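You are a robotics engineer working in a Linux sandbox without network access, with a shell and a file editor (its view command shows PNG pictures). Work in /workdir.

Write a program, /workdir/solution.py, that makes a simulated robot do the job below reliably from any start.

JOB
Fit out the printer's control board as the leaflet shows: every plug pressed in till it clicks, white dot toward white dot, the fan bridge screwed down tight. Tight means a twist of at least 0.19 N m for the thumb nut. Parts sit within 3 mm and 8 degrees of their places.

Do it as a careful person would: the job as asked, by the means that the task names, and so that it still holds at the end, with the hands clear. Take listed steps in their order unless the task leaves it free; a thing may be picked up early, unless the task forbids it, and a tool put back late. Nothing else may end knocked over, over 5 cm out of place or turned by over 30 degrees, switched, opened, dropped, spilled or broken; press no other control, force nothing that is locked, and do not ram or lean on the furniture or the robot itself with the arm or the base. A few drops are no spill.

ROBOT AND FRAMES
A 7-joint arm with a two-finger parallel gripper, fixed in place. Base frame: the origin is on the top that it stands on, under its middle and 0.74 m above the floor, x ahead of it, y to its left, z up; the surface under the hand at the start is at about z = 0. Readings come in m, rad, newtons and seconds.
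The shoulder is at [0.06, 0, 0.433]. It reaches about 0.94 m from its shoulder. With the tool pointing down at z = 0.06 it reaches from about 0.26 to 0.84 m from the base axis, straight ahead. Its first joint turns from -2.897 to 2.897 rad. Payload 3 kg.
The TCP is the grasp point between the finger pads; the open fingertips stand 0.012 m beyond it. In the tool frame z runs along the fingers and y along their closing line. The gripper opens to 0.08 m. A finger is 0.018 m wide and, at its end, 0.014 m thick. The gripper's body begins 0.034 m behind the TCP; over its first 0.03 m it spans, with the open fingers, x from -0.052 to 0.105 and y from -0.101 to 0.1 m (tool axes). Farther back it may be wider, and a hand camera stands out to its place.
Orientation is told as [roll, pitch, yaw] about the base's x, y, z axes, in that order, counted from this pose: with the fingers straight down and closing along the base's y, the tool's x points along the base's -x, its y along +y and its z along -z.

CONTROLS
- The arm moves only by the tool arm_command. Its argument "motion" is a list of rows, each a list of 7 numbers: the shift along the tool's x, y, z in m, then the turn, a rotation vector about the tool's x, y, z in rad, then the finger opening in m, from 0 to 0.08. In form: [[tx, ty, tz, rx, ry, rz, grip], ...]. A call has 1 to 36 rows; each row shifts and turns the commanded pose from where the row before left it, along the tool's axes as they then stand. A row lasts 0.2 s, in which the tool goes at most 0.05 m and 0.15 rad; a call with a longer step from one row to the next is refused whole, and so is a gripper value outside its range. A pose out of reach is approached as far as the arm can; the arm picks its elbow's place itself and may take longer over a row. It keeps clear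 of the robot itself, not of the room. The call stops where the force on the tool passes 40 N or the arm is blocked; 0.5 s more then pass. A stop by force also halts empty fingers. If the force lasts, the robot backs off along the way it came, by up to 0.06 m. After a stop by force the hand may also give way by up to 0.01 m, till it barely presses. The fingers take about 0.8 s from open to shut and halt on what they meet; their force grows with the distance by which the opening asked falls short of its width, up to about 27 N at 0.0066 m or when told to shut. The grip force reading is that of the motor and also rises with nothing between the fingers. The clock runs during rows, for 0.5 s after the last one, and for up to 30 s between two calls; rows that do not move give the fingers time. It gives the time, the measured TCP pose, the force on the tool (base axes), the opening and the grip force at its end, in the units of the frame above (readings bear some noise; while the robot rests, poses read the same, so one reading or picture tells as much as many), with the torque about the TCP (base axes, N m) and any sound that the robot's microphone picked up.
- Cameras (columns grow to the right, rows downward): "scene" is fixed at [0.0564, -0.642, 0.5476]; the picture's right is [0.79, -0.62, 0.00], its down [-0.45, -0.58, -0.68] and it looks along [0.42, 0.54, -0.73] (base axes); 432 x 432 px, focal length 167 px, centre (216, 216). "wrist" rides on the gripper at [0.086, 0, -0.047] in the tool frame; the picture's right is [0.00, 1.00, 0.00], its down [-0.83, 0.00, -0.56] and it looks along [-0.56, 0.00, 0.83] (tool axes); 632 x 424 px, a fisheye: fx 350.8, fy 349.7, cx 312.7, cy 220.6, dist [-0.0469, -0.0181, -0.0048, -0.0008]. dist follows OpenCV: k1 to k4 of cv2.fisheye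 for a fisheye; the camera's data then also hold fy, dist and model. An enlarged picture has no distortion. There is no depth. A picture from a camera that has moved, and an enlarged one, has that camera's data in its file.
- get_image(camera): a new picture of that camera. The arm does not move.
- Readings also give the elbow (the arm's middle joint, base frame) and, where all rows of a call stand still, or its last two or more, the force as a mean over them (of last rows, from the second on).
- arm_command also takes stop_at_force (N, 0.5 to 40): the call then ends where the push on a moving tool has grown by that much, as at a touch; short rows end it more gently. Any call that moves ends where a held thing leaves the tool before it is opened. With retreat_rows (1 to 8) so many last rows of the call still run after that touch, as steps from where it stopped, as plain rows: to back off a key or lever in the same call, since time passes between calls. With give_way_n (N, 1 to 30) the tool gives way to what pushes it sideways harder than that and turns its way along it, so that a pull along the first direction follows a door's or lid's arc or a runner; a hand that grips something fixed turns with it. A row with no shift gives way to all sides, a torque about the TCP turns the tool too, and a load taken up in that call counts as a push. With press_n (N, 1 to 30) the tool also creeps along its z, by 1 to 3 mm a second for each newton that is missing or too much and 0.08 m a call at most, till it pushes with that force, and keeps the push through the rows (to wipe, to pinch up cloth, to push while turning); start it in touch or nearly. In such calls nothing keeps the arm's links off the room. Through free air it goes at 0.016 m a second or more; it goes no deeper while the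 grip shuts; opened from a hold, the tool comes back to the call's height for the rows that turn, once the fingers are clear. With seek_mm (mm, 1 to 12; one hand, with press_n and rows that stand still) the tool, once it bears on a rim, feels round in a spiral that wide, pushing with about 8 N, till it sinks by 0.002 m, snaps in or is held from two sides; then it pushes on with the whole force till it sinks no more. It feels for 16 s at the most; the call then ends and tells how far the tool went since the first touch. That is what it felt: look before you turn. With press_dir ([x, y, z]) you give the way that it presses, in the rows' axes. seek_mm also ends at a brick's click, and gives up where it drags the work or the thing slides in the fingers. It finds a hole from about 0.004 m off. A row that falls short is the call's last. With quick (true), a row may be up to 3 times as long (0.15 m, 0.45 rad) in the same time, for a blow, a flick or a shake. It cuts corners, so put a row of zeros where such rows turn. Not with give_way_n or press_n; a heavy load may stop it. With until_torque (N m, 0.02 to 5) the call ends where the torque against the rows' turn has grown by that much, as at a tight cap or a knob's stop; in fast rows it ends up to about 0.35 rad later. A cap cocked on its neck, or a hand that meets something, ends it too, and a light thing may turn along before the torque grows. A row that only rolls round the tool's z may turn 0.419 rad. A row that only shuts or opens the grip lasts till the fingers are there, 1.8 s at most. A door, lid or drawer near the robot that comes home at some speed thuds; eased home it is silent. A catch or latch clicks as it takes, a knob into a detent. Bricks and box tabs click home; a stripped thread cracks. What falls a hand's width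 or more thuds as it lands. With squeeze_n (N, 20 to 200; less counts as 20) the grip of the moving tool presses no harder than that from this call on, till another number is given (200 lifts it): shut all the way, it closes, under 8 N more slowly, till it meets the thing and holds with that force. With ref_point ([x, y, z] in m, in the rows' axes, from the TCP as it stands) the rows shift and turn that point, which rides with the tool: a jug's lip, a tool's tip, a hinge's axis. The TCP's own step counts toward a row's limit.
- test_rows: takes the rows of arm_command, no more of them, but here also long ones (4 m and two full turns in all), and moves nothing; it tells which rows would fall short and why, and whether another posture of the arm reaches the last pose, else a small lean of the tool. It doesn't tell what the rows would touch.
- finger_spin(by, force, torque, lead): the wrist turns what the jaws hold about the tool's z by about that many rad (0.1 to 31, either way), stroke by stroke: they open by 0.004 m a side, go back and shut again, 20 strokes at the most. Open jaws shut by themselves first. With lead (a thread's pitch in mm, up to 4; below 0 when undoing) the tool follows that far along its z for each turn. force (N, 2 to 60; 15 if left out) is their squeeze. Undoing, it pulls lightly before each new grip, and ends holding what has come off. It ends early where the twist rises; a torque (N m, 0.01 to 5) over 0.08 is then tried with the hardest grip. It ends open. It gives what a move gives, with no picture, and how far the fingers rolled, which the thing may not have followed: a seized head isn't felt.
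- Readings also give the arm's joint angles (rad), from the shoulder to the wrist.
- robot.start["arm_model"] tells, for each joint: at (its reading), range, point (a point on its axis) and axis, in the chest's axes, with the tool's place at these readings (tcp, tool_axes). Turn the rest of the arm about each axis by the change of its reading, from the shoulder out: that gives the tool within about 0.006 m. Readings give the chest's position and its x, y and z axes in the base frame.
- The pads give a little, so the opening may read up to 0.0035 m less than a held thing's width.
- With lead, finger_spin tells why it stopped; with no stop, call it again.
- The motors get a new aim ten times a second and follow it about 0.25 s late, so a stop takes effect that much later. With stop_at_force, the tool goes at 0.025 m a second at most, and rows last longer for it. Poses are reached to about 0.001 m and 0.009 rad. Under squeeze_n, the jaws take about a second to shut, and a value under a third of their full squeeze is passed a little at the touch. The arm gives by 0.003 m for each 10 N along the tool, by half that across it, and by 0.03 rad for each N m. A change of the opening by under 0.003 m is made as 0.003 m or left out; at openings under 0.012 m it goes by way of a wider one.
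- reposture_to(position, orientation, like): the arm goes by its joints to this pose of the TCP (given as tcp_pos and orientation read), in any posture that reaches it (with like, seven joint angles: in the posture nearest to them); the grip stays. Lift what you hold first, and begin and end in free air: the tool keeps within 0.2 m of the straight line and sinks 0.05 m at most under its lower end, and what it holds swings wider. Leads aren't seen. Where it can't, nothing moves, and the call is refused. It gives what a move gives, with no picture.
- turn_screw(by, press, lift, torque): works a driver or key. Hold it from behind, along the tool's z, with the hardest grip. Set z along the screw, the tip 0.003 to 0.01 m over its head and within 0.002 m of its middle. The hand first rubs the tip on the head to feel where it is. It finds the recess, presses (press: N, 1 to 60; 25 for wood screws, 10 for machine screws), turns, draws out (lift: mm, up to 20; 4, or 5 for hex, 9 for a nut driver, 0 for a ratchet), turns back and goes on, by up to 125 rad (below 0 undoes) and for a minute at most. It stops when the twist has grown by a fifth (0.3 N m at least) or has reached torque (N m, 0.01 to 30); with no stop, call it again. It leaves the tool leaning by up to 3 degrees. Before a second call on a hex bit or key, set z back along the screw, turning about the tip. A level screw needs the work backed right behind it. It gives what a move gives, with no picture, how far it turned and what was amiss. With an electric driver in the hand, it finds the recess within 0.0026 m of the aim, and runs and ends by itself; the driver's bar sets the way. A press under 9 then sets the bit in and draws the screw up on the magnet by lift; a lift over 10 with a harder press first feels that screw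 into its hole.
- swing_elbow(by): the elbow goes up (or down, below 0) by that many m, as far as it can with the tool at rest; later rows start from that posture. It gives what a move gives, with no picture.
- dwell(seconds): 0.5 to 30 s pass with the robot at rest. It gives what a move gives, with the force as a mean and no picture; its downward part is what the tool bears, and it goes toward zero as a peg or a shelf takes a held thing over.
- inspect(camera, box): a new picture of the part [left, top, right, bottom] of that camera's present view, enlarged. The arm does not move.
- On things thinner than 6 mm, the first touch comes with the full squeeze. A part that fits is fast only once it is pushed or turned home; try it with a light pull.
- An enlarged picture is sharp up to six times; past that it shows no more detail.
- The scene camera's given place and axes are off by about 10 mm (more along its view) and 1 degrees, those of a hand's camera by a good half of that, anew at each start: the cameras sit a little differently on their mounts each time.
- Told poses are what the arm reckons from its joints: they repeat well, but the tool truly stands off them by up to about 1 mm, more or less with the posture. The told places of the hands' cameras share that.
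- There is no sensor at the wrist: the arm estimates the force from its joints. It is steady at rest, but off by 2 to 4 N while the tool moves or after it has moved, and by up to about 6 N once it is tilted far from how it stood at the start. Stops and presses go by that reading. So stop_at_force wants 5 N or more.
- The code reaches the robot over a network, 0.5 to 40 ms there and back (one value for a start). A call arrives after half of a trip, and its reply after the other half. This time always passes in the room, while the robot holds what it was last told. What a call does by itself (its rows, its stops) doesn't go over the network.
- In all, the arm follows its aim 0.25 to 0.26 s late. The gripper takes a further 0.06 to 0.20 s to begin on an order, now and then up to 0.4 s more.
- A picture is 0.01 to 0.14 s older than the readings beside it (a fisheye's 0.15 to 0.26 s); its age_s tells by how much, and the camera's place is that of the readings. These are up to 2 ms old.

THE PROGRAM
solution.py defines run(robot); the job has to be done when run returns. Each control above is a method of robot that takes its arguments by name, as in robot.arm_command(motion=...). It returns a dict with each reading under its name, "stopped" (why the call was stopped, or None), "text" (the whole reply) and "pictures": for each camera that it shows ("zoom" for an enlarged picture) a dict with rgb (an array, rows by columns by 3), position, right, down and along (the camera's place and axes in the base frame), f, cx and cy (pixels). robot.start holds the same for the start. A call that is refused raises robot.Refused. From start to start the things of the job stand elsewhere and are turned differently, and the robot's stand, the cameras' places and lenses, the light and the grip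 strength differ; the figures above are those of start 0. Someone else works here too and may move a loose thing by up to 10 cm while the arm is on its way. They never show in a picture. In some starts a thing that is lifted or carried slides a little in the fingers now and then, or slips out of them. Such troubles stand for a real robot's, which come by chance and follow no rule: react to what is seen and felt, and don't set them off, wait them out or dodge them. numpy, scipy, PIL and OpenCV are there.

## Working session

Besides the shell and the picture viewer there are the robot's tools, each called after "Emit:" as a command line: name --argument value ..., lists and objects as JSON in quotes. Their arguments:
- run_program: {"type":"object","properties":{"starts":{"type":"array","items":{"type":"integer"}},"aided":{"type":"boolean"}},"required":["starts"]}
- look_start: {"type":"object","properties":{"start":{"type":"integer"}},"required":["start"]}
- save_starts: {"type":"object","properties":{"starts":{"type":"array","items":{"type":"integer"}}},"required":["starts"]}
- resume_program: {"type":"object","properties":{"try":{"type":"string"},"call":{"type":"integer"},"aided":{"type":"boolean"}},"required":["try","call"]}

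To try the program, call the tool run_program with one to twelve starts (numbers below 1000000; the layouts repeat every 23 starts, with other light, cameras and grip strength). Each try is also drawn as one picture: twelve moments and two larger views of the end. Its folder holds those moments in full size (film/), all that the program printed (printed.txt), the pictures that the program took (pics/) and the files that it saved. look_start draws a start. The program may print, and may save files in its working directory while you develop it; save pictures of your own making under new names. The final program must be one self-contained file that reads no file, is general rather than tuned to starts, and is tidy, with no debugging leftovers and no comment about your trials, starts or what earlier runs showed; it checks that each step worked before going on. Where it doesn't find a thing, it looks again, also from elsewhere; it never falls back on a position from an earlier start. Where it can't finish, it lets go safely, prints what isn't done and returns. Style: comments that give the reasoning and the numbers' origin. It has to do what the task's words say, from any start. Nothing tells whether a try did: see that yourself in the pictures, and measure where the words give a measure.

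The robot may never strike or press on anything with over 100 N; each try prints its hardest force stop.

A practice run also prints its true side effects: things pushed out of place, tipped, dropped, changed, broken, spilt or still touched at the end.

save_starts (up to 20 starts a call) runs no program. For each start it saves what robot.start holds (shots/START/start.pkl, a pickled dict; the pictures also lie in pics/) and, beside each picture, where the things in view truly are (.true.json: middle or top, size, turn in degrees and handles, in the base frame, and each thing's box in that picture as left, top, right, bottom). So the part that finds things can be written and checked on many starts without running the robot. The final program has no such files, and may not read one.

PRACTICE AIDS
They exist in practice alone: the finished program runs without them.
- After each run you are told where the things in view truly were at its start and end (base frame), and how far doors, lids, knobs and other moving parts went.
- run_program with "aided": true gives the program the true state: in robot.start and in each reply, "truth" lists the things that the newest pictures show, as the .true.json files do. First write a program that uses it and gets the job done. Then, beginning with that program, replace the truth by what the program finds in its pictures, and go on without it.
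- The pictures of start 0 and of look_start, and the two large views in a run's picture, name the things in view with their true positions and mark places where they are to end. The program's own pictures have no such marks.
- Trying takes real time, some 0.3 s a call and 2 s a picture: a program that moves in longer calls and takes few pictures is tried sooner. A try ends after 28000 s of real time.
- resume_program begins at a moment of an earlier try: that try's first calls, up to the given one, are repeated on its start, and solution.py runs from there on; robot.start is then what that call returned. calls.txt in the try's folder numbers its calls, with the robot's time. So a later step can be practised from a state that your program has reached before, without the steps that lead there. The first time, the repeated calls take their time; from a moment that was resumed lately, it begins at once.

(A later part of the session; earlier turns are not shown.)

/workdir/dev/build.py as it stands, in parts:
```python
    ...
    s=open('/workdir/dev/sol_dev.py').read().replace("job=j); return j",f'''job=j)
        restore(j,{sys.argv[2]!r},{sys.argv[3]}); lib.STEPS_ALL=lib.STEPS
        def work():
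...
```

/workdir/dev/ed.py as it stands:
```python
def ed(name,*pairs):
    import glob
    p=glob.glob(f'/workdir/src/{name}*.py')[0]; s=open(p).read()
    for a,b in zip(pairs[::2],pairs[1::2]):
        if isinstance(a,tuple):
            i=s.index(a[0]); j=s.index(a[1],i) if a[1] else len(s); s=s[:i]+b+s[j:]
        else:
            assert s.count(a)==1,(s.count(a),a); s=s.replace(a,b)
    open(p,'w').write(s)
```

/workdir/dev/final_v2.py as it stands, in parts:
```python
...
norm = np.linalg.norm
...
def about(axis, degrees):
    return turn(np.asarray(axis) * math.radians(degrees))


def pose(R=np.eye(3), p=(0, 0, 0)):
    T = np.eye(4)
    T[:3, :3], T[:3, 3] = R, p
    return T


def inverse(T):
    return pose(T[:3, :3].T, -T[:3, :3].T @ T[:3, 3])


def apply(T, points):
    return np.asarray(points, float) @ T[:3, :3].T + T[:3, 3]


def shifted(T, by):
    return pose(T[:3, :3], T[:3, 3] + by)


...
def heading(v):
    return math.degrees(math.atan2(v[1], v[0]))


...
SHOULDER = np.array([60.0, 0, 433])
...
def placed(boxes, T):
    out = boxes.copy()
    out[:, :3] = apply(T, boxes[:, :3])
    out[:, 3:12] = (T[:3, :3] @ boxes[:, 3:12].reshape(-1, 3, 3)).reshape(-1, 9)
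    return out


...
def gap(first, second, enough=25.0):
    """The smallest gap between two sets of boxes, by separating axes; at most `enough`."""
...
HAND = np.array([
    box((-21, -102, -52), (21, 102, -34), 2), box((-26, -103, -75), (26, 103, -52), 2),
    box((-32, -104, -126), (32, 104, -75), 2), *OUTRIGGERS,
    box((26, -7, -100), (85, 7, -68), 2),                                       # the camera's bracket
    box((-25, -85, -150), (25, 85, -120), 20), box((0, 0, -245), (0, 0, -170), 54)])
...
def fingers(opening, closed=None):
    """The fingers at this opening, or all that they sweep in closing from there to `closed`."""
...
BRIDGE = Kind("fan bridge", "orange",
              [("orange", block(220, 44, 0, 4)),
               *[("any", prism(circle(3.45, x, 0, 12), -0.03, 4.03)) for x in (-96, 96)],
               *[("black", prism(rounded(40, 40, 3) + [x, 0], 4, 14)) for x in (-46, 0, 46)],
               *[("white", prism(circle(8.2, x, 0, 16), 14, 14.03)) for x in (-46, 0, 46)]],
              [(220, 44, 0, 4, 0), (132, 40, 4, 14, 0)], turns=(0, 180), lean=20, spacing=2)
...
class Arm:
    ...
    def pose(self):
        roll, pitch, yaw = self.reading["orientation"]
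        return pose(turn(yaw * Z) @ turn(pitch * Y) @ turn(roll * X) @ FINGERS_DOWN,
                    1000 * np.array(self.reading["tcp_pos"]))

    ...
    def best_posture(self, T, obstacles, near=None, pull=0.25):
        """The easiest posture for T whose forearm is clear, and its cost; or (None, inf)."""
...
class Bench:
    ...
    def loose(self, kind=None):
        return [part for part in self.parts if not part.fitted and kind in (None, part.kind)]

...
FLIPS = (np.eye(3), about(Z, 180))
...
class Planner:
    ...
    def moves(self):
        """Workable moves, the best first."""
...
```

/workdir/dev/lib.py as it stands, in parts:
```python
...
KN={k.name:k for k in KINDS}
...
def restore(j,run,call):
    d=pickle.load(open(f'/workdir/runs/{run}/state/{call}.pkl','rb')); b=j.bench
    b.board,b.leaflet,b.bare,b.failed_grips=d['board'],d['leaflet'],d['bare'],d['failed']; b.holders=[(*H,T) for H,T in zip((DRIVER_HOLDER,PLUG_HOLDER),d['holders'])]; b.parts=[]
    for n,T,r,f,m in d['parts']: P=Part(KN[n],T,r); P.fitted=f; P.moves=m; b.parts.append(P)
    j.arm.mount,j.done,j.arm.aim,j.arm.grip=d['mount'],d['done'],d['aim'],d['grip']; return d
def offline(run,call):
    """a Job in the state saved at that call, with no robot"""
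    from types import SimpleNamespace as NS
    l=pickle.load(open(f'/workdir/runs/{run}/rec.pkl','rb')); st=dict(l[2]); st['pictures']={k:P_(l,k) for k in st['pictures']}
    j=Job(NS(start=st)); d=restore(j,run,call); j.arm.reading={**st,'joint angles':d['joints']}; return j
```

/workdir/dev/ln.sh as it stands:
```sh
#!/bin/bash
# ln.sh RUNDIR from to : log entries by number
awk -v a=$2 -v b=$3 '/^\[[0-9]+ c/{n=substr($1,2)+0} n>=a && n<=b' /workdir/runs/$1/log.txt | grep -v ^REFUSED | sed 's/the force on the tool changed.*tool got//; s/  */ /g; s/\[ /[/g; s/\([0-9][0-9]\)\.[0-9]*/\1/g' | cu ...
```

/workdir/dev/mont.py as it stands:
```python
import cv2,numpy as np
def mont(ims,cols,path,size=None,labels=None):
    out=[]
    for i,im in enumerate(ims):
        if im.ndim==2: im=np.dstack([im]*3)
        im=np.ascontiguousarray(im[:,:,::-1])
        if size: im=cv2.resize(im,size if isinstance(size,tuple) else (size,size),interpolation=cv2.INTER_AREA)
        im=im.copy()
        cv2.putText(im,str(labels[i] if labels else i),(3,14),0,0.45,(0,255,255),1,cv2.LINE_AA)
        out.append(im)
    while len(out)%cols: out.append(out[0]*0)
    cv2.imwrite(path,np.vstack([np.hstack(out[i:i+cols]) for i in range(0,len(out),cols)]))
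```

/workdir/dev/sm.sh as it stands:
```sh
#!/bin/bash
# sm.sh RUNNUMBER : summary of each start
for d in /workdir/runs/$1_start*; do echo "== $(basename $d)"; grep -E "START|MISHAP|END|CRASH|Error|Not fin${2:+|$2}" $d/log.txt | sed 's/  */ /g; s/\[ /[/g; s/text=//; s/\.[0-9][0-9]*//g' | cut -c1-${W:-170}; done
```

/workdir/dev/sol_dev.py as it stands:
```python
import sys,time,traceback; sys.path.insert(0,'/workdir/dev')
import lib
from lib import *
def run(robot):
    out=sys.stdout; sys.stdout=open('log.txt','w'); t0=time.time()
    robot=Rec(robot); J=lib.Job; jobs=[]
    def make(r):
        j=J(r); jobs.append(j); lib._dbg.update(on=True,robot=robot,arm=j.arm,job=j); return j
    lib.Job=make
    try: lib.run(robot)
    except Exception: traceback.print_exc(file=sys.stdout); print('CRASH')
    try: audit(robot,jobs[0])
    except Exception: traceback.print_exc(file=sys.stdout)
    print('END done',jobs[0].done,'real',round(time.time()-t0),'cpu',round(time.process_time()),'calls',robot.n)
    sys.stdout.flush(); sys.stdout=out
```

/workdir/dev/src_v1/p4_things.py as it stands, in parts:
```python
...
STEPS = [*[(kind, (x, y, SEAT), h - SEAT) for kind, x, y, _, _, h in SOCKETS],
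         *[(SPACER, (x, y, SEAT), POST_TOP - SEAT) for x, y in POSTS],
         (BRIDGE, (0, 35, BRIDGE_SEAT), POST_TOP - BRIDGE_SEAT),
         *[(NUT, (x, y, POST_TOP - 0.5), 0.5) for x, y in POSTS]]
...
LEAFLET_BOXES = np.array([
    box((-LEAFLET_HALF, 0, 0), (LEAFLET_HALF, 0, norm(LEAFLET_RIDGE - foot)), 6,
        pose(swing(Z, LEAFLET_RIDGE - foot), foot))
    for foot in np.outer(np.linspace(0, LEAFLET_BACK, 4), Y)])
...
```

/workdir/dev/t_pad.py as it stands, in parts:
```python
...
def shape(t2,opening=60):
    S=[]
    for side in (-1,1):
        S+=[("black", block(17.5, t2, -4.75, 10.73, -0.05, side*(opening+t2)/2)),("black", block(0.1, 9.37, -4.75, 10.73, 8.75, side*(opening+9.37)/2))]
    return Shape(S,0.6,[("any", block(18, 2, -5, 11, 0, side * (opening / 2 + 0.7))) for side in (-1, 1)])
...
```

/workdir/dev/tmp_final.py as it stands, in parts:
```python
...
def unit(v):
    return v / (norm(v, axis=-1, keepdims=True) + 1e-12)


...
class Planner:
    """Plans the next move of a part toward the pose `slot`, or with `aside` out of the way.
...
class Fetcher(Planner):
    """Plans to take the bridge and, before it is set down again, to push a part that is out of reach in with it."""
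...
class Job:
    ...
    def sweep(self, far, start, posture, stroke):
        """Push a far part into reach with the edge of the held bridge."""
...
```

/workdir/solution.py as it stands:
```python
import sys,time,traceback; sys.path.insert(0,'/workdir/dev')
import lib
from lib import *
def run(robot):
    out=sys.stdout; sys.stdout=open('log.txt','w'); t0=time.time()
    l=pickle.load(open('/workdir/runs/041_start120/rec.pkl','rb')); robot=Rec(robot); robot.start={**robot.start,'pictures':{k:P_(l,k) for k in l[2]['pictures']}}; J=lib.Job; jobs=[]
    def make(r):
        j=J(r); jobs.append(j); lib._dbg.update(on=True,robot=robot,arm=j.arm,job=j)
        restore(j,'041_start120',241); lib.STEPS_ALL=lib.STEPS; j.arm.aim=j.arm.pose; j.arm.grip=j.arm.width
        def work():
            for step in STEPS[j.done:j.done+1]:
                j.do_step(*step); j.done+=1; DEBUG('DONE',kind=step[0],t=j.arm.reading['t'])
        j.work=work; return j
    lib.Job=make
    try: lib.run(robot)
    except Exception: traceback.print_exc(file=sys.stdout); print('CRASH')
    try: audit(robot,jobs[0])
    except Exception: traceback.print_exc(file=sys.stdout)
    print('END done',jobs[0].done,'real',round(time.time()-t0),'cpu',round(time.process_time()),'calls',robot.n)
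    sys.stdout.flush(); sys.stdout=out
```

```bash
cd /workdir; cp dev/final_v2.py solution.py; cp runs/041_start120/rec.pkl /tmp/rec041.pkl; cd dev; cat > t_sw.py <<'E'
from lib import *
import lib,time
j=offline('041_start120',241); d=restore(j,'042_start120',11); j.arm.reading['joint angles']=d['joints']
b=j.bench; far=b.loose(KN['blue driver'])[0]; br=b.loose(BRIDGE)[0]
print(far.middle,norm(far.middle-SHOULDER),REACH,norm((far.middle-SHOULDER)[:2]), apply(inverse(b.board),far.middle))
F=Fetcher(b,br,far)
orig=F.can_sweep
def cs(move):
    far, obstacles = F.far, F.bench.obstacles(but=[F.part, F.far])
    dipped = pose(about(Y, 12), 1.5 * Z) @ pose(FLIPS[int(move.grasp[0, 2] < 0)], -BRIDGE.shape.high[0] * X)
    space = np.vstack([BRIDGE.boxes, placed(np.vstack([HAND, fingers(move.width)]), move.grasp)])
    o=[]
    for a, side in itertools.product((35, 25, 15), (1, -1)):
        R = about(Z, heading(far.middle - SHOULDER) + side * a)
        start = pose(R, far.middle * [1, 1, 0] + R @ (20, -side * (26 + far.kind.radius), 0)) @ dipped
        stroke = R @ (-40, side * 160, 0)
        posture = F.arm.best_posture(start @ move.grasp, obstacles, move.posture, 0.1)[0]
        o.append((a*side,posture is not None,[round(gap(placed(space, shifted(start, share * stroke)), obstacles, 20)) for share in np.linspace(0, 1, 6)]))
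    print(move.grasp[:3,2].round(2),move.grasp[:3,3].round(),o)
    return orig(move)
F.can_sweep=cs
t=time.time()
for m in itertools.islice(F.moves(),2): print('MOVE',m.purpose,m.cost)
print(time.time()-t)
for _,_,T in b.holders: print(T[:3,3],heading(T[:,0]))
print(b.leaflet[:3,3],heading(b.leaflet[:,0]))
E
python t_sw.py 2>&1 | cut -c1-330 | head -40
```

```text
[877.87 359.34   8.24] 989.171964973365 944.2830810521552 893.3293405282905 [-325.74  116.57   -1.82]
[ 0.  0. -1.] [ 0.  0. 18.] [(35, False, [-22, -29, -26, 1, -4, -7]), (-35, False, [1, 1, 1, 1, -10, -14]), (25, False, [-37, -41, -16, 1, -6, -6]), (-25, False, [1, 1, 1, 1, -17, -20]), (15, False, [-51, -32, -3, 1, -4, -4]), (-15, False, [1, 1, 1, -1, -22, -27])]
[ 0.  0. -1.] [ 0.  0. 18.] [(35, False, [-22, -29, -26, 1, -4, -7]), (-35, False, [1, 1, 1, 1, -10, -14]), (25, False, [-37, -41, -16, 1, -6, -6]), (-25, False, [1, 1, 1, 1, -17, -20]), (15, False, [-51, -32, -3, 1, -4, -4]), (-15, False, [1, 1, 1, -1, -22, -27])]
[-0.05  0.   -1.  ] [ 1.  0. 18.] [(35, False, [-27, -33, -26, 1, -4, -7]), (-35, False, [1, 1, 1, 1, -10, -14]), (25, False, [-42, -42, -15, 1, -6, -6]), (-25, False, [1, 1, 1, 1, -17, -20]), (15, False, [-53, -30, -1, 1, -4, -4]), (-15, False, [1, 1, 1, -1, -22, -27])]
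[-0.05  0.   -1.  ] [ 1.  0. 18.] [(35, False, [-27, -33, -26, 1, -4, -7]), (-35, False, [1, 1, 1, 1, -10, -14]), (25, False, [-42, -42, -15, 1, -6, -6]), (-25, False, [1, 1, 1, 1, -17, -20]), (15, False, [-53, -30, -1, 1, -4, -4]), (-15, False, [1, 1, 1, -1, -22, -27])]
[ 0.05  0.   -1.  ] [-1.  0. 18.] [(35, False, [-27, -33, -26, 1, -4, -7]), (-35, False, [1, 1, 1, 1, -10, -14]), (25, False, [-42, -42, -15, 1, -6, -6]), (-25, False, [1, 1, 1, 1, -17, -20]), (15, False, [-53, -30, -1, 1, -4, -4]), (-15, False, [1, 1, 1, -1, -22, -27])]
[ 0.05  0.   -1.  ] [-1.  0. 18.] [(35, False, [-27, -33, -26, 1, -4, -7]), (-35, False, [1, 1, 1, 1, -10, -14]), (25, False, [-42, -42, -15, 1, -6, -6]), (-25, False, [1, 1, 1, 1, -17, -20]), (15, False, [-53, -30, -1, 1, -4, -4]), (-15, False, [1, 1, 1, -1, -22, -27])]
[-0.1   0.   -0.99] [-0.  0. 19.] [(35, False, [-32, -36, -27, 1, -4, -7]), (-35, False, [1, 1, 1, 1, -10, -14]), (25, False, [-45, -42, -14, 1, -6, -6]), (-25, False, [1, 1, 1, 1, -17, -20]), (15, False, [-52, -29, -1, 1, -4, -4]), (-15, False, [1, 1, 1, -1, -22, -27])]
[-0.1   0.   -0.99] [-0.  0. 19.] [(35, False, [-32, -36, -27, 1, -4, -7]), (-35, False, [1, 1, 1, 1, -10, -14]), (25, False, [-45, -42, -14, 1, -6, -6]), (-25, False, [1, 1, 1, 1, -17, -20]), (15, False, [-52, -29, -1, 1, -4, -4]), (-15, False, [1, 1, 1, -1, -22, -27])]
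[ 0.1   0.   -0.99] [ 0.  0. 19.] [(35, False, [-32, -36, -27, 1, -4, -7]), (-35, False, [1, 1, 1, 1, -10, -14]), (25, False, [-45, -42, -14, 1, -6, -6]), (-25, False, [1, 1, 1, 1, -17, -20]), (15, False, [-52, -29, -1, 1, -4, -4]), (-15, False, [1, 1, 1, -1, -22, -27])]
[ 0.1   0.   -0.99] [ 0.  0. 19.] [(35, False, [-32, -36, -27, 1, -4, -7]), (-35, False, [1, 1, 1, 1, -10, -14]), (25, False, [-45, -42, -14, 1, -6, -6]), (-25, False, [1, 1, 1, 1, -17, -20]), (15, False, [-52, -29, -1, 1, -4, -4]), (-15, False, [1, 1, 1, -1, -22, -27])]
[ 0.16  0.   -0.99] [-2.  0. 20.] [(35, False, [-41, -39, -27, 1, -4, -7]), (-35, False, [1, 1, 1, 1, -10, -14]), (25, False, [-50, -41, -12, 1, -6, -6]), (-25, False, [1, 1, 1, 1, -17, -20]), (15, False, [-56, -27, 1, 1, -4, -4]), (-15, False, [1, 1, 1, -1, -22, -27])]
[ 0.16  0.   -0.99] [-2.  0. 20.] [(35, False, [-41, -39, -27, 1, -4, -7]), (-35, False, [1, 1, 1, 1, -10, -14]), (25, False, [-50, -41, -12, 1, -6, -6]), (-25, False, [1, 1, 1, 1, -17, -20]), (15, False, [-56, -27, 1, 1, -4, -4]), (-15, False, [1, 1, 1, -1, -22, -27])]
[-0.16  0.   -0.99] [ 2.  0. 20.] [(35, False, [-41, -39, -27, 1, -4, -7]), (-35, False, [1, 1, 1, 1, -10, -14]), (25, False, [-50, -41, -12, 1, -6, -6]), (-25, False, [1, 1, 1, 1, -17, -20]), (15, False, [-56, -27, 1, 1, -4, -4]), (-15, False, [1, 1, 1, -1, -22, -27])]
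[-0.16  0.   -0.99] [ 2.  0. 20.] [(35, False, [-41, -39, -27, 1, -4, -7]), (-35, False, [1, 1, 1, 1, -10, -14]), (25, False, [-50, -41, -12, 1, -6, -6]), (-25, False, [1, 1, 1, 1, -17, -20]), (15, False, [-56, -27, 1, 1, -4, -4]), (-15, False, [1, 1, 1, -1, -22, -27])]
[ 0.21  0.   -0.98] [-4.  0. 20.] [(35, False, [-44, -44, -27, 0, -4, -7]), (-35, False, [1, 1, 1, 1, -10, -14]), (25, False, [-51, -40, -11, 1, -6, -6]), (-25, False, [1, 1, 1, 1, -17, -20]), (15, False, [-55, -26, 1, 1, -4, -4]), (-15, False, [1, 1, 1, -1, -22, -27])]
[ 0.21  0.   -0.98] [-4.  0. 20.] [(35, False, [-44, -44, -27, 0, -4, -7]), (-35, False, [1, 1, 1, 1, -10, -14]), (25, False, [-51, -40, -11, 1, -6, -6]), (-25, False, [1, 1, 1, 1, -17, -20]), (15, False, [-55, -26, 1, 1, -4, -4]), (-15, False, [1, 1, 1, -1, -22, -27])]
[-0.21  0.   -0.98] [ 4.  0. 20.] [(35, False, [-44, -44, -27, 0, -4, -7]), (-35, False, [1, 1, 1, 1, -10, -14]), (25, False, [-51, -40, -11, 1, -6, -6]), (-25, False, [1, 1, 1, 1, -17, -20]), (15, False, [-55, -26, 1, 1, -4, -4]), (-15, False, [1, 1, 1, -1, -22, -27])]
[-0.21  0.   -0.98] [ 4.  0. 20.] [(35, False, [-44, -44, -27, 0, -4, -7]), (-35, False, [1, 1, 1, 1, -10, -14]), (25, False, [-51, -40, -11, 1, -6, -6]), (-25, False, [1, 1, 1, 1, -17, -20]), (15, False, [-55, -26, 1, 1, -4, -4]), (-15, False, [1, 1, 1, -1, -22, -27])]
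[-0.26  0.   -0.97] [ 4.  0. 20.] [(35, False, [-45, -46, -28, -1, -4, -7]), (-35, False, [1, 1, 1, 1, -10, -14]), (25, False, [-54, -39, -11, 1, -6, -6]), (-25, False, [1, 1, 1, 1, -17, -20]), (15, False, [-54, -25, 1, 1, -4, -4]), (-15, False, [1, 1, 1, -1, -22, -27])]
[-0.26  0.   -0.97] [ 4.  0. 20.] [(35, False, [-45, -46, -28, -1, -4, -7]), (-35, False, [1, 1, 1, 1, -10, -14]), (25, False, [-54, -39, -11, 1, -6, -6]), (-25, False, [1, 1, 1, 1, -17, -20]), (15, False, [-54, -25, 1, 1, -4, -4]), (-15, False, [1, 1, 1, -1, -22, -27])]
[ 0.26  0.   -0.97] [-4.  0. 20.] [(35, False, [-45, -46, -28, -1, -4, -7]), (-35, False, [1, 1, 1, 1, -10, -14]), (25, False, [-54, -39, -11, 1, -6, -6]), (-25, False, [1, 1, 1, 1, -17, -20]), (15, False, [-54, -25, 1, 1, -4, -4]), (-15, False, [1, 1, 1, -1, -22, -27])]
[ 0.26  0.   -0.97] [-4.  0. 20.] [(35, False, [-45, -46, -28, -1, -4, -7]), (-35, False, [1, 1, 1, 1, -10, -14]), (25, False, [-54, -39, -11, 1, -6, -6]), (-25, False, [1, 1, 1, 1, -17, -20]), (15, False, [-54, -25, 1, 1, -4, -4]), (-15, False, [1, 1, 1, -1, -22, -27])]
[-0.31  0.   -0.95] [ 6.  0. 21.] [(35, False, [-53, -49, -28, -1, -4, -7]), (-35, False, [1, 1, 1, 1, -10, -14]), (25, False, [-58, -38, -9, 1, -6, -6]), (-25, False, [1, 1, 1, 1, -17, -20]), (15, False, [-52, -23, 1, 1, -4, -4]), (-15, False, [1, 1, 1, -1, -22, -27])]
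[-0.31  0.   -0.95] [ 6.  0. 21.] [(35, False, [-53, -49, -28, -1, -4, -7]), (-35, False, [1, 1, 1, 1, -10, -14]), (25, False, [-58, -38, -9, 1, -6, -6]), (-25, False, [1, 1, 1, 1, -17, -20]), (15, False, [-52, -23, 1, 1, -4, -4]), (-15, False, [1, 1, 1, -1, -22, -27])]
[-0.36  0.   -0.93] [ 4.  0. 21.] [(35, False, [-57, -50, -29, -2, -4, -7]), (-35, False, [1, 1, 1, 1, -10, -14]), (25, False, [-59, -38, -10, 1, -6, -6]), (-25, False, [1, 1, 1, 1, -17, -20]), (15, False, [-52, -23, 1, 1, -4, -4]), (-15, False, [1, 1, 1, -1, -22, -27])]
[-0.36  0.   -0.93] [ 4.  0. 21.] [(35, False, [-57, -50, -29, -2, -4, -7]), (-35, False, [1, 1, 1, 1, -10, -14]), (25, False, [-59, -38, -10, 1, -6, -6]), (-25, False, [1, 1, 1, 1, -17, -20]), (15, False, [-52, -23, 1, 1, -4, -4]), (-15, False, [1, 1, 1, -1, -22, -27])]
[ 0.31  0.   -0.95] [-6.  0. 21.] [(35, False, [-53, -49, -28, -1, -4, -7]), (-35, False, [1, 1, 1, 1, -10, -14]), (25, False, [-58, -38, -9, 1, -6, -6]), (-25, False, [1, 1, 1, 1, -17, -20]), (15, False, [-52, -23, 1, 1, -4, -4]), (-15, False, [1, 1, 1, -1, -22, -27])]
[-0.41  0.   -0.91] [ 6.  0. 21.] [(35, False, [-65, -51, -30, -3, -4, -7]), (-35, False, [1, 1, 1, 1, -10, -14]), (25, False, [-59, -38, -10, 1, -6, -6]), (-25, False, [1, 1, 1, 1, -17, -20]), (15, False, [-50, -21, 1, 1, -4, -4]), (-15, False, [1, 1, 1, -1, -22, -27])]
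[-0.41  0.   -0.91] [ 6.  0. 21.] [(35, False, [-65, -51, -30, -3, -4, -7]), (-35, False, [1, 1, 1, 1, -10, -14]), (25, False, [-59, -38, -10, 1, -6, -6]), (-25, False, [1, 1, 1, 1, -17, -20]), (15, False, [-50, -21, 1, 1, -4, -4]), (-15, False, [1, 1, 1, -1, -22, -27])]
[-0.45  0.   -0.89] [ 7.  0. 21.] [(35, False, [-70, -55, -30, -3, -4, -7]), (-35, False, [1, 1, 1, 1, -10, -14]), (25, False, [-60, -38, -10, 1, -6, -6]), (-25, False, [1, 1, 1, 1, -17, -20]), (15, True, [-49, -20, 1, 1, -4, -4]), (-15, True, [1, 1, 1, -1, -22, -27])]
[-0.45  0.   -0.89] [ 7.  0. 21.] [(35, False, [-70, -55, -30, -3, -4, -7]), (-35, False, [1, 1, 1, 1, -10, -14]), (25, False, [-60, -38, -10, 1, -6, -6]), (-25, False, [1, 1, 1, 1, -17, -20]), (15, True, [-49, -20, 1, 1, -4, -4]), (-15, True, [1, 1, 1, -1, -22, -27])]
[ 0.31  0.   -0.95] [-6.  0. 21.] [(35, False, [-53, -49, -28, -1, -4, -7]), (-35, False, [1, 1, 1, 1, -10, -14]), (25, False, [-58, -38, -9, 1, -6, -6]), (-25, False, [1, 1, 1, 1, -17, -20]), (15, False, [-52, -23, 1, 1, -4, -4]), (-15, False, [1, 1, 1, -1, -22, -27])]
[-0.5   0.   -0.87] [12.  0. 21.] [(35, False, [-72, -58, -31, -4, -4, -7]), (-35, False, [1, 1, 1, 1, -10, -14]), (25, False, [-67, -38, -10, 1, -6, -6]), (-25, False, [1, 1, 1, 1, -17, -20]), (15, True, [-47, -18, 1, 1, -4, -4]), (-15, True, [1, 1, 1, -1, -22, -27])]
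[-0.5   0.   -0.87] [12.  0. 21.] [(35, False, [-72, -58, -31, -4, -4, -7]), (-35, False, [1, 1, 1, 1, -10, -14]), (25, False, [-67, -38, -10, 1, -6, -6]), (-25, False, [1, 1, 1, 1, -17, -20]), (15, True, [-47, -18, 1, 1, -4, -4]), (-15, True, [1, 1, 1, -1, -22, -27])]
[-0.54  0.   -0.84] [ 9.  0. 21.] [(35, False, [-74, -59, -32, -5, -4, -7]), (-35, False, [1, 1, 1, 1, -10, -14]), (25, False, [-67, -39, -11, 1, -6, -6]), (-25, True, [1, 1, 1, 1, -17, -20]), (15, True, [-47, -18, 1, 1, -4, -4]), (-15, True, [1, 1, 1, -1, -22, -27])]
[-0.54  0.   -0.84] [ 9.  0. 21.] [(35, False, [-74, -59, -32, -5, -4, -7]), (-35, False, [1, 1, 1, 1, -10, -14]), (25, True, [-67, -39, -11, 1, -6, -6]), (-25, True, [1, 1, 1, 1, -17, -20]), (15, True, [-47, -18, 1, 1, -4, -4]), (-15, True, [1, 1, 1, -1, -22, -27])]
[-0.59  0.   -0.81] [11.  0. 22.] [(35, False, [-75, -60, -33, -6, -4, -7]), (-35, False, [1, 1, 1, 1, -10, -14]), (25, True, [-68, -40, -11, 1, -6, -6]), (-25, True, [1, 1, 1, 1, -17, -20]), (15, True, [-46, -17, 1, 1, -4, -4]), (-15, True, [1, 1, 1, -1, -22, -27])]
[-0.59  0.   -0.81] [11.  0. 22.] [(35, False, [-75, -60, -33, -6, -4, -7]), (-35, False, [1, 1, 1, 1, -10, -14]), (25, True, [-68, -40, -11, 1, -6, -6]), (-25, True, [1, 1, 1, 1, -17, -20]), (15, True, [-46, -17, 1, 1, -4, -4]), (-15, True, [1, 1, 1, -1, -22, -27])]
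[-0.63  0.   -0.78] [14.  0. 22.] [(35, False, [-77, -61, -34, -7, -4, -7]), (-35, False, [1, 1, 1, 1, -10, -14]), (25, True, [-68, -40, -12, 1, -6, -6]), (-25, True, [1, 1, 1, 1, -17, -20]), (15, True, [-45, -16, 1, 1, -4, -4]), (-15, True, [1, 1, 1, -1, -22, -27])]
```

View /workdir/runs/042_start120/film.png

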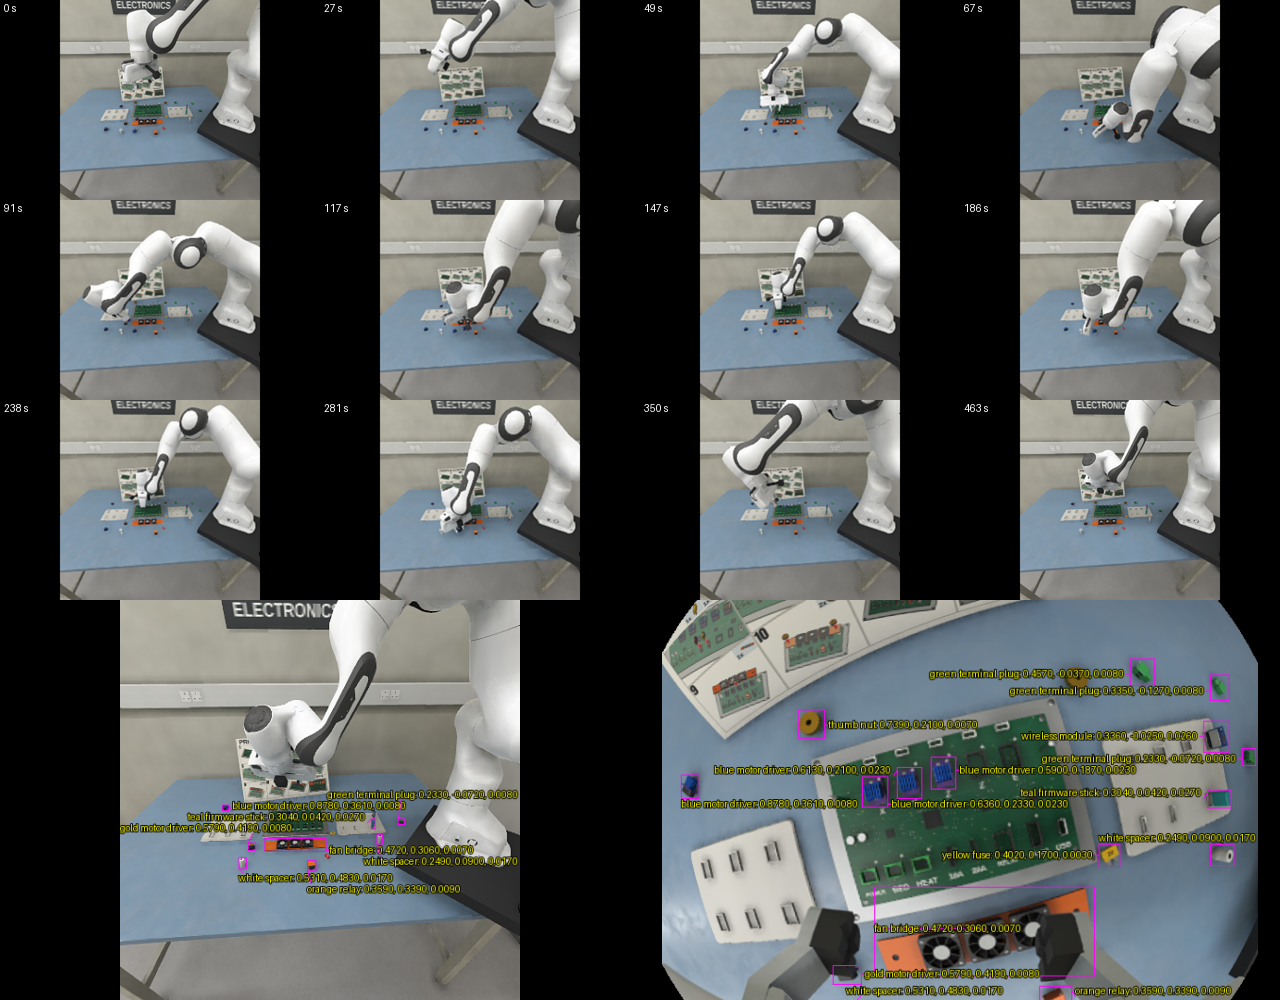

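```bash
cd /workdir/dev; python - <<'E'
from ed import ed
ed('p9', '''        for a, side in itertools.product((35, 25, 15), (1, -1)):''','''        for length, a, side in itertools.product((160, 120, 90, 60), (35, 25, 15), (1, -1)):''',
'''R @ (-40, side * 160, 0)       #''','''R @ (-length / 4, side * length, 0)     #''')
E
cat > t_sw.py <<'E'
from lib import *
import lib,time
j=offline('041_start120',241); d=restore(j,'042_start120',11); j.arm.reading['joint angles']=d['joints']
b=j.bench; far=b.loose(KN['blue driver'])[0]; br=b.loose(BRIDGE)[0]
F=Fetcher(b,br,far)
t=time.time()
for m in itertools.islice(F.moves(),3): print('MOVE',m.purpose,m.cost,m.grasp[:3,2].round(2),m.sweep[2].round(),norm((far.middle+m.sweep[2]-SHOULDER)[:2]),time.time()-t)
E
python t_sw.py
```

```text
MOVE stand 6.2863692720514415 [-0.45  0.   -0.89] [ -9. -92.   0.] 852.1711093130476 0.43404173851013184
MOVE stand 6.017840593823129 [-0.45  0.   -0.89] [ -9. -92.   0.] 852.1711093130476 0.4521491527557373
MOVE stand 6.362231583078429 [-0.5   0.   -0.87] [ -9. -92.   0.] 852.1711093130476 0.48172640800476074
```

```bash
cd /workdir; python dev/build.py resume 041_start120 241 1; sed -i 's/lib.STEPS_ALL=lib.STEPS/lib.STEPS_ALL=lib.STEPS; j.arm.aim=j.arm.pose; j.arm.grip=j.arm.width/' solution.py; cp solution.py dev/sol_sweep.py
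```

```text
(no output)
```

Emit:
resume_program --try "040_start120" --call 242 --aided true

```text
start 120: the program ran to its end; ended at 565 s after 65 calls; force stops 0; side effects: none; picture: runs/043_start120/film.png
truly, at the start (base frame, m): fan bridge middle [0.472, 0.305, 0.007], turned -135.0 degrees; white spacer middle [0.531, 0.483, 0.017], turned -27.0 degrees; white spacer middle [0.249, 0.09, 0.017], turned -50.0 degrees; blue motor driver middle [0.633, 0.537, 0.008], turned -23.0 degrees; blue motor driver middle [0.476, 0.421, 0.008], turned 92.0 degrees; blue motor driver middle [0.786, 0.328, 0.008], turned -75.0 degrees; blue motor driver middle [0.554, 0.338, 0.009], turned 142.0 degrees; gold motor driver middle [0.579, 0.419, 0.008], turned -45.0 degrees; green terminal plug middle [0.335, -0.127, 0.008], turned -16.0 degrees; green terminal plug middle [0.457, -0.037, 0.008], turned 168.0 degrees; green terminal plug middle [0.233, -0.072, 0.008], turned -171.0 degrees; red fuse middle [0.349, 0.274, 0.003], turned 80.0 degrees; yellow fuse middle [0.402, 0.17, 0.003], turned 146.0 degrees; orange relay middle [0.359, 0.339, 0.009], turned 145.0 degrees; wireless module middle [0.336, -0.025, 0.026], turned -135.0 degrees; teal firmware stick middle [0.304, 0.042, 0.027], turned -135.0 degrees
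truly, at the end (base frame, m): fan bridge middle [0.481, 0.436, 0.007], turned 80.0 degrees; white spacer middle [0.531, 0.483, 0.017], turned -27.0 degrees; white spacer middle [0.249, 0.09, 0.017], turned -50.0 degrees; blue motor driver middle [0.59, 0.187, 0.023], turned -135.0 degrees; blue motor driver middle [0.613, 0.21, 0.023], turned -135.0 degrees; blue motor driver middle [0.886, 0.283, 0.008], turned -81.0 degrees; blue motor driver middle [0.636, 0.233, 0.023], turned -135.0 degrees; gold motor driver middle [0.579, 0.419, 0.008], turned -45.0 degrees; green terminal plug middle [0.335, -0.127, 0.008], turned -16.0 degrees; green terminal plug middle [0.457, -0.037, 0.008], turned 168.0 degrees; green terminal plug middle [0.233, -0.072, 0.008], turned -171.0 degrees; yellow fuse middle [0.402, 0.17, 0.003], turned 146.0 degrees; orange relay middle [0.359, 0.339, 0.009], turned 145.0 degrees; wireless module middle [0.336, -0.025, 0.026], turned -135.0 degrees; teal firmware stick middle [0.304, 0.042, 0.027], turned -135.0 degrees; thumb nut middle [0.739, 0.21, 0.007], turned 132.0 degrees
```

```bash
cd /workdir; cp dev/final_v2.py solution.py; dev/sm.sh 043; W=200 dev/ln.sh 043_start120 1 70
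```

```text
== 043_start120
[16 c41] MISHAP there is no way to take the blue driver at=[830. 266 93] t=475
[19 c52] MISHAP there is no way to take the blue driver at=[844. 297 91] t=522
[22 c59] MISHAP there is no way to take the blue driver at=[843 296 91] t=559
Not finished, as there is no way to take the blue driver. Not fitted: blue driver, gold driver, green plug, green plug, green plug, red fuse, yellow fuse, relay, wireless
END done 3 real 312 cpu 173 calls 65
[1 c2] scan blobs=['green [545 282] 33', 'white [564 122] 136', 'white [609 166] 120', 'white [630 188] 124', 'white [569 298] 121', 'white [587 317] 124', 'white [640 281] 639']
[2 c3] examine green plug ratings=[-1.]
[3 c5] scan blobs=[]
[4 c8] scan blobs=['blue [878 353] 136', 'white [657 218] 133']
[5 c9] examine blue driver [876 360 8.2] up [0.99 -0.03 -0.1 ] ratings=[1.27]
[6 c9] plan fan bridge purpose=stand* cost=6.23 lean=0 width=40 opening=56 tcp=[7.34 0. 21 ] up=[0.46 0.01 -0.89] d=[294 175]
[7 c13] refit fan bridge [471 304 5.7] up [-0. -0.01 1. ] ratings=[1.68 1.68] dot=0 change=[0.76 0.34 0.07 -0.76 -1.19 0.05] settle=1.34
[8 c13] plan fan bridge purpose=stand* cost=5.86 lean=0 width=40 opening=56 tcp=[7.34 0. 21 ] up=[0.45 0. -0.89] d=[0.75 0.71]
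[9 c16] grip off=[0.62 0.98 0.19] width=39 want=40 force=[0. 0.5 1. ] ff=29
[10 c23] held fan bridge [782 390 97] up [0.21 -0. 0.98] ratings=[1.5] change=[-2.62 0.47 -0.21 0.09 -0.26 0.01]
[11 c23] depth along=1.94 across=1.8
[12 c34] held fan bridge [479 436 76] up [0.01 -0.01 1. ] ratings=[1.51] change=[0.15 -1.2 0.3 0.33 0.08 0.25]
[13 c34] depth along=2.05 across=1.52
[14 c36] set lean=0 left=-0.03 off=[0.27 -1.38 -0.03] force=[-1.1 -1.5 0.7]
[15 c41] refit blue driver [885 282 8.8] up [0.99 -0.01 -0.1 ] ratings=[0.37 1.42] dot=0 change=[15 5.3 0.49 -0.05 1.18 4.47] settle=-0.72
[16 c41] MISHAP text=there is no way to take the blue driver at=[830 266 93] t=475
[17 c49] scan blobs=[]
[18 c52] refit blue driver [885 281 8.5] up [1. -0.02 -0.08] ratings=[1.6 1.6] dot=0 change=[-0.39 -0.39 0.16 -1.29 -1.06 -0.08] settle=-0.2
[19 c52] MISHAP text=there is no way to take the blue driver at=[844 297 91] t=522
[20 c56] scan blobs=['white [672 217] 184']
[21 c59] refit blue driver [885 281 8.2] up [1. -0.01 -0.06] ratings=[1.61 1.61] dot=0 change=[0.18 0.48 -0.3 -0.95 0.79 -0.08] settle=0.0
[22 c59] MISHAP text=there is no way to take the blue driver at=[843 296 91] t=559
Not finished, as there is no way to take the blue driver. Not fitted: blue driver, gold driver, green plug, green plug, green plug, red fuse, yellow fuse, relay, wireless module, firmware stick, space
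[23 c63] final 
AUDIT blue [0, 35, 13] 0 | blue [-33, 35, 13] 0 | blue [-278, 176, -2] 54 | blue [-65, 35, 13] 0 | drive [-260, -30, -4] 0 | fan b [-99, -218, -3] -145 | gold [-157, -137, -2] 90 | green [435, -34, -2
END done 3 real 312 cpu 173 calls 65
```

```bash
cd /workdir/dev; python - <<'E'
from ed import ed
ed('p9', '''    """Plans to take the bridge and, before it is set down again, to push a part that is out of reach in with it."""

    def __init__(self, bench, bridge, far):
        super().__init__(bench, bridge, bridge.T, aside=True)
        self.far = far
''','''    """Plans to take the bridge and, before it is set down again, to push a part that is out of reach in with it.

    The part goes square to the bridge's edge, so it comes nearer as the bridge lies more aslant to the arm.
    """

    def __init__(self, bench, bridge, far, slant):
        super().__init__(bench, bridge, bridge.T, aside=True)
        self.far, self.slant = far, slant
''',
('''        for length, a, side in''','''            posture = self.arm.best_posture(start @'''),'''        for length, side in itertools.product((150, 120, 100, 80, 60), (1, -1)):
            R = about(Z, heading(far.middle - SHOULDER) + side * self.slant)
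            start = pose(R, far.middle * [1, 1, 0] + R @ (14, -side * (26 + far.kind.radius), 0)) @ dipped
            stroke = side * length * R[:, 1]
''')
ed('pa','''        yield from (Fetcher(bench, bridge, part) for bridge in bench.loose(BRIDGE) for part in wanted
                    if part is not bridge and norm(part.middle - SHOULDER) > REACH)
''','''        for part, bridge, slant in itertools.product(wanted, bench.loose(BRIDGE), (55, 45, 35, 25, 15)):
            if part is not bridge and norm(part.middle - SHOULDER) > REACH:
                yield Fetcher(bench, bridge, part, slant)
''')
E
tail -32 ../src/p9_plan.py
cat > t_sw.py <<'E'
from lib import *
import lib,time
for run,c in (('042_start120',11),('043_start120',59)):
  j=offline('041_start120',241); d=restore(j,run,c); j.arm.reading['joint angles']=d['joints']
  b=j.bench; far=b.loose(KN['blue driver'])[0]; br=b.loose(BRIDGE)[0]
  for s in (55,45,35,25,15):
    F=Fetcher(b,br,far,s)
    t=time.time()
    for m in itertools.islice(F.moves(),2): print(s,'MOVE',m.purpose,round(m.cost,1),m.grasp[:3,2].round(2),m.sweep[2].round(),norm((far.middle+m.sweep[2]-9*unit(m.sweep[2])-SHOULDER)[:2]).round())
    print(s,time.time()-t)
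E
python t_sw.py
```

```text
                return move
        raise Mishap("there is no room to put the part down")


class Fetcher(Planner):
    """Plans to take the bridge and, before it is set down again, to push a part that is out of reach in with it.

    The part goes square to the bridge's edge, so it comes nearer as the bridge lies more aslant to the arm.
    """

    def __init__(self, bench, bridge, far, slant):
        super().__init__(bench, bridge, bridge.T, aside=True)
        self.far, self.slant = far, slant

    def can_set_down(self, move):
        return move.purpose is STAND_UP and self.can_sweep(move) and super().can_set_down(move)

    def can_sweep(self, move):
        """Find a straight stroke of the bridge, its far end dipped to the table just behind the part."""
        far, obstacles = self.far, self.bench.obstacles(but=[self.part, self.far])
        dipped = pose(about(Y, 12), 1.5 * Z) @ pose(FLIPS[int(move.grasp[0, 2] < 0)], -BRIDGE.shape.high[0] * X)
        space = np.vstack([BRIDGE.boxes, placed(np.vstack([HAND, fingers(move.width)]), move.grasp)])
        for length, side in itertools.product((150, 120, 100, 80, 60), (1, -1)):
            R = about(Z, heading(far.middle - SHOULDER) + side * self.slant)
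            start = pose(R, far.middle * [1, 1, 0] + R @ (14, -side * (26 + far.kind.radius), 0)) @ dipped
            stroke = side * length * R[:, 1]
            posture = self.arm.best_posture(start @ move.grasp, obstacles, move.posture, 0.1)[0]
            if posture is not None and all(gap(placed(space, shifted(start, share * stroke)), obstacles, CLEAR) >= CLEAR
                                           for share in np.linspace(0, 1, 6)):
                move.sweep = start, posture, stroke
                return True
        return False
55 0.7379858493804932
45 0.5895590782165527
35 MOVE stand 6.7 [-0.71  0.   -0.71] [-16. -78.  -0.] 855.0
35 MOVE stand 6.7 [-0.74  0.   -0.67] [-16. -78.  -0.] 855.0
35 0.3959493637084961
25 MOVE stand 6.4 [-0.5   0.   -0.87] [ -2. -80.  -0.] 866.0
25 MOVE stand 6.1 [-0.5   0.   -0.87] [ -2. -80.  -0.] 866.0
25 0.294325590133667
15 MOVE stand 6.1 [-0.41  0.   -0.91] [ 12. -79.  -0.] 878.0
15 MOVE stand 5.9 [-0.41  0.   -0.91] [ 12. -79.  -0.] 878.0
15 0.2626686096191406
55 0.4860973358154297
45 0.48366641998291016
35 0.6275758743286133
25 0.695026159286499
15 0.7465813159942627
```

```bash
cd /workdir; cp dev/sol_sweep.py solution.py
```

```text
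(no output)
```

Emit:
resume_program --try "040_start120" --call 242 --aided true

```text
start 120: the program ran to its end; ended at 550 s after 61 calls; force stops 0; side effects: none; picture: runs/044_start120/film.png
truly, at the start (base frame, m): fan bridge middle [0.472, 0.305, 0.007], turned -135.0 degrees; white spacer middle [0.531, 0.483, 0.017], turned -27.0 degrees; white spacer middle [0.249, 0.09, 0.017], turned -50.0 degrees; blue motor driver middle [0.633, 0.537, 0.008], turned -23.0 degrees; blue motor driver middle [0.476, 0.421, 0.008], turned 92.0 degrees; blue motor driver middle [0.786, 0.328, 0.008], turned -75.0 degrees; blue motor driver middle [0.554, 0.338, 0.009], turned 142.0 degrees; gold motor driver middle [0.579, 0.419, 0.008], turned -45.0 degrees; green terminal plug middle [0.335, -0.127, 0.008], turned -16.0 degrees; green terminal plug middle [0.457, -0.037, 0.008], turned 168.0 degrees; green terminal plug middle [0.233, -0.072, 0.008], turned -171.0 degrees; red fuse middle [0.349, 0.274, 0.003], turned 80.0 degrees; yellow fuse middle [0.402, 0.17, 0.003], turned 146.0 degrees; orange relay middle [0.359, 0.339, 0.009], turned 145.0 degrees; wireless module middle [0.336, -0.025, 0.026], turned -135.0 degrees; teal firmware stick middle [0.304, 0.042, 0.027], turned -135.0 degrees
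truly, at the end (base frame, m): fan bridge middle [0.41, 0.425, 0.007], turned -160.0 degrees; white spacer middle [0.531, 0.483, 0.017], turned -27.0 degrees; white spacer middle [0.249, 0.09, 0.017], turned -50.0 degrees; blue motor driver middle [0.59, 0.187, 0.023], turned -135.0 degrees; blue motor driver middle [0.613, 0.21, 0.023], turned -135.0 degrees; blue motor driver middle [0.861, 0.292, 0.008], turned -102.0 degrees; blue motor driver middle [0.636, 0.233, 0.023], turned -135.0 degrees; gold motor driver middle [0.579, 0.419, 0.008], turned -45.0 degrees; green terminal plug middle [0.335, -0.127, 0.008], turned -16.0 degrees; green terminal plug middle [0.457, -0.037, 0.008], turned 168.0 degrees; green terminal plug middle [0.233, -0.072, 0.008], turned -171.0 degrees; yellow fuse middle [0.402, 0.17, 0.003], turned 146.0 degrees; orange relay middle [0.359, 0.339, 0.009], turned 145.0 degrees; wireless module middle [0.336, -0.025, 0.026], turned -135.0 degrees; teal firmware stick middle [0.304, 0.042, 0.027], turned -135.0 degrees; thumb nut middle [0.739, 0.21, 0.007], turned 132.0 degrees
```

```bash
cd /workdir; cp dev/final_v2.py solution.py; dev/sm.sh 044; W=170 dev/ln.sh 044_start120 5 70
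```

```text
== 044_start120
[16 c42] MISHAP there is no way to take the blue driver at=[822 278 93] t=469
[19 c50] MISHAP there is no way to take the blue driver at=[821 305 91] t=511
[22 c55] MISHAP there is no way to take the blue driver at=[819 305 92] t=545
Not finished, as there is no way to take the blue driver. Not fitted: blue driver, gold driver, green plug, green plug, green plug, red fuse, yellow fuse, relay, wireless
END done 3 real 316 cpu 186 calls 61
[5 c9] examine blue driver [876 359 8.4] up [0.99 -0.02 -0.1 ] ratings=[1.28]
[6 c9] plan fan bridge purpose=stand* cost=6.65 lean=0 width=40 opening=56 tcp=[14 0. 21] up=[0.71 0.01 -0.7 ] d=[288 174]
[7 c13] refit fan bridge [472 305 6.2] up [0. -0. 1.] ratings=[1.6 1.6] dot=0 change=[1.24 0.92 0.6 -0.43 -1.05 0.2 ] settle=0.8
[8 c13] plan fan bridge purpose=stand* cost=6.24 lean=0 width=40 opening=56 tcp=[14 0. 21] up=[0.71 0. -0.71] d=[1.65 0.91]
[9 c16] grip off=[0.16 -0.42 0.71] width=39 want=40 force=[-1.5 0.9 1.6] ff=29
[10 c25] held fan bridge [793 420 96] up [0.21 -0.01 0.98] ratings=[1.46] change=[-1.2 0.68 0.04 0.34 -0.35 0.35]
[11 c25] depth along=0.93 across=1.03
[12 c35] held fan bridge [409 423 75] up [0. -0.01 1. ] ratings=[1.36] change=[0.44 -1.11 1.57 0.2 0.21 0.3 ]
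[13 c35] depth along=0.96 across=0.84
[14 c37] set lean=0 left=-0.26 off=[-0.32 0.28 -0.26] force=[-1.9 0.3 1.1]
[15 c42] refit blue driver [861 291 9.4] up [0.99 -0.03 -0.11] ratings=[1.13 1.49] dot=0 change=[2.27 1.57 1.23 0.66 -0.25 -16] settle=-1.06
[16 c42] MISHAP text=there is no way to take the blue driver at=[822 278 93] t=469
[17 c48] scan blobs=['white [636 189] 119', 'white [659 211] 111']
[18 c50] refit blue driver [860 291 8.9] up [1. -0.04 -0.07] ratings=[1.65 1.65] dot=0 change=[-2.3 0.51 0.18 -2.24 -0.26 0.06] settle=-0.4
[19 c50] MISHAP text=there is no way to take the blue driver at=[821 305 91] t=511
[20 c53] scan blobs=[]
[21 c55] refit blue driver [859 290 9.5] up [1. -0.01 -0.04] ratings=[1.61 1.61] dot=0 change=[-0.41 -0.72 0.54 -1.69 1.87 -0.26] settle=-1.0
[22 c55] MISHAP text=there is no way to take the blue driver at=[819 305 92] t=545
Not finished, as there is no way to take the blue driver. Not fitted: blue driver, gold driver, green plug, green plug, green plug, red fuse, yellow fuse, relay, wireless
[23 c59] final 
AUDIT blue [0, 35, 13] 0 | blue [-33, 35, 13] 0 | blue [-266, 152, -2] 33 | blue [-65, 35, 13] 0 | fan b [-41, -261, -3] -25 | gold [-157, -137, -2] 90 | green [402, 77, 
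END done 3 real 316 cpu 186 calls 61
```

```bash
cd /workdir/dev; cat > t_sw2.py <<'E'
from lib import *
import lib,time
j=offline('041_start120',241); d=restore(j,'044_start120',55); j.arm.reading['joint angles']=d['joints']
b=j.bench; far=b.loose(KN['blue driver'])[0]; br=b.loose(BRIDGE)[0]
slot=b.board@pose(p=STEPS[3][1])
print('leaflet',[ (bx[:3].round()) for bx in placed(LEAFLET_BOXES,b.leaflet)], gap(far.boxes,placed(LEAFLET_BOXES,b.leaflet),300))
def test(tag,**kw):
    for s in (0,1.5,3):
        P=Planner(b,far,slot,slack=s,**kw)
        m=next(P.moves(),None)
        print(tag,s,m and (m.purpose,round(m.cost,1),m.tool[2,:3].round(2)))
test('as is'); test('alone',alone=True)
L=b.leaflet; b.leaflet=shifted(L,np.array([300,-300,0.])); test('no leaflet'); b.leaflet=L
E
python t_sw2.py; grep -n "LEAFLET" -A4 ../src/p4_things.py | head -30
```

```text
leaflet [array([788.,  68., 133.]), array([813.,  49., 133.]), array([838.,  30., 133.]), array([864.,  11., 133.])] -5.046643314742283
as is 0 None
as is 1.5 None
as is 3 None
alone 0 None
alone 1.5 None
alone 3 None
no leaflet 0 ('lay', np.float64(17.3), array([ 0.64, -0.04, -0.77]))
no leaflet 1.5 ('lay', np.float64(17.6), array([ 0.64, -0.04, -0.77]))
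no leaflet 3 ('lay', np.float64(17.6), array([ 0.64, -0.04, -0.77]))
151:LEAFLET_HALF, LEAFLET_RIDGE, LEAFLET_BACK = 209, np.array([0, 147, 265]), 190
152:LEAFLET = Shape([("white", np.array([side * LEAFLET_HALF * X + corner for side in (-1, 1)
153:                                     for corner in (0 * Y, LEAFLET_RIDGE, LEAFLET_BACK * Y)]))], 6)
154:LEAFLET_BOXES = np.array([
155:    box((-LEAFLET_HALF, 0, 0), (LEAFLET_HALF, 0, norm(LEAFLET_RIDGE - foot)), 6,
156:        pose(swing(Z, LEAFLET_RIDGE - foot), foot))
157:    for foot in np.outer(np.linspace(0, LEAFLET_BACK, 4), Y)])
158-
159-
160-@functools.lru_cache
161-def finger_shape(opening):
```

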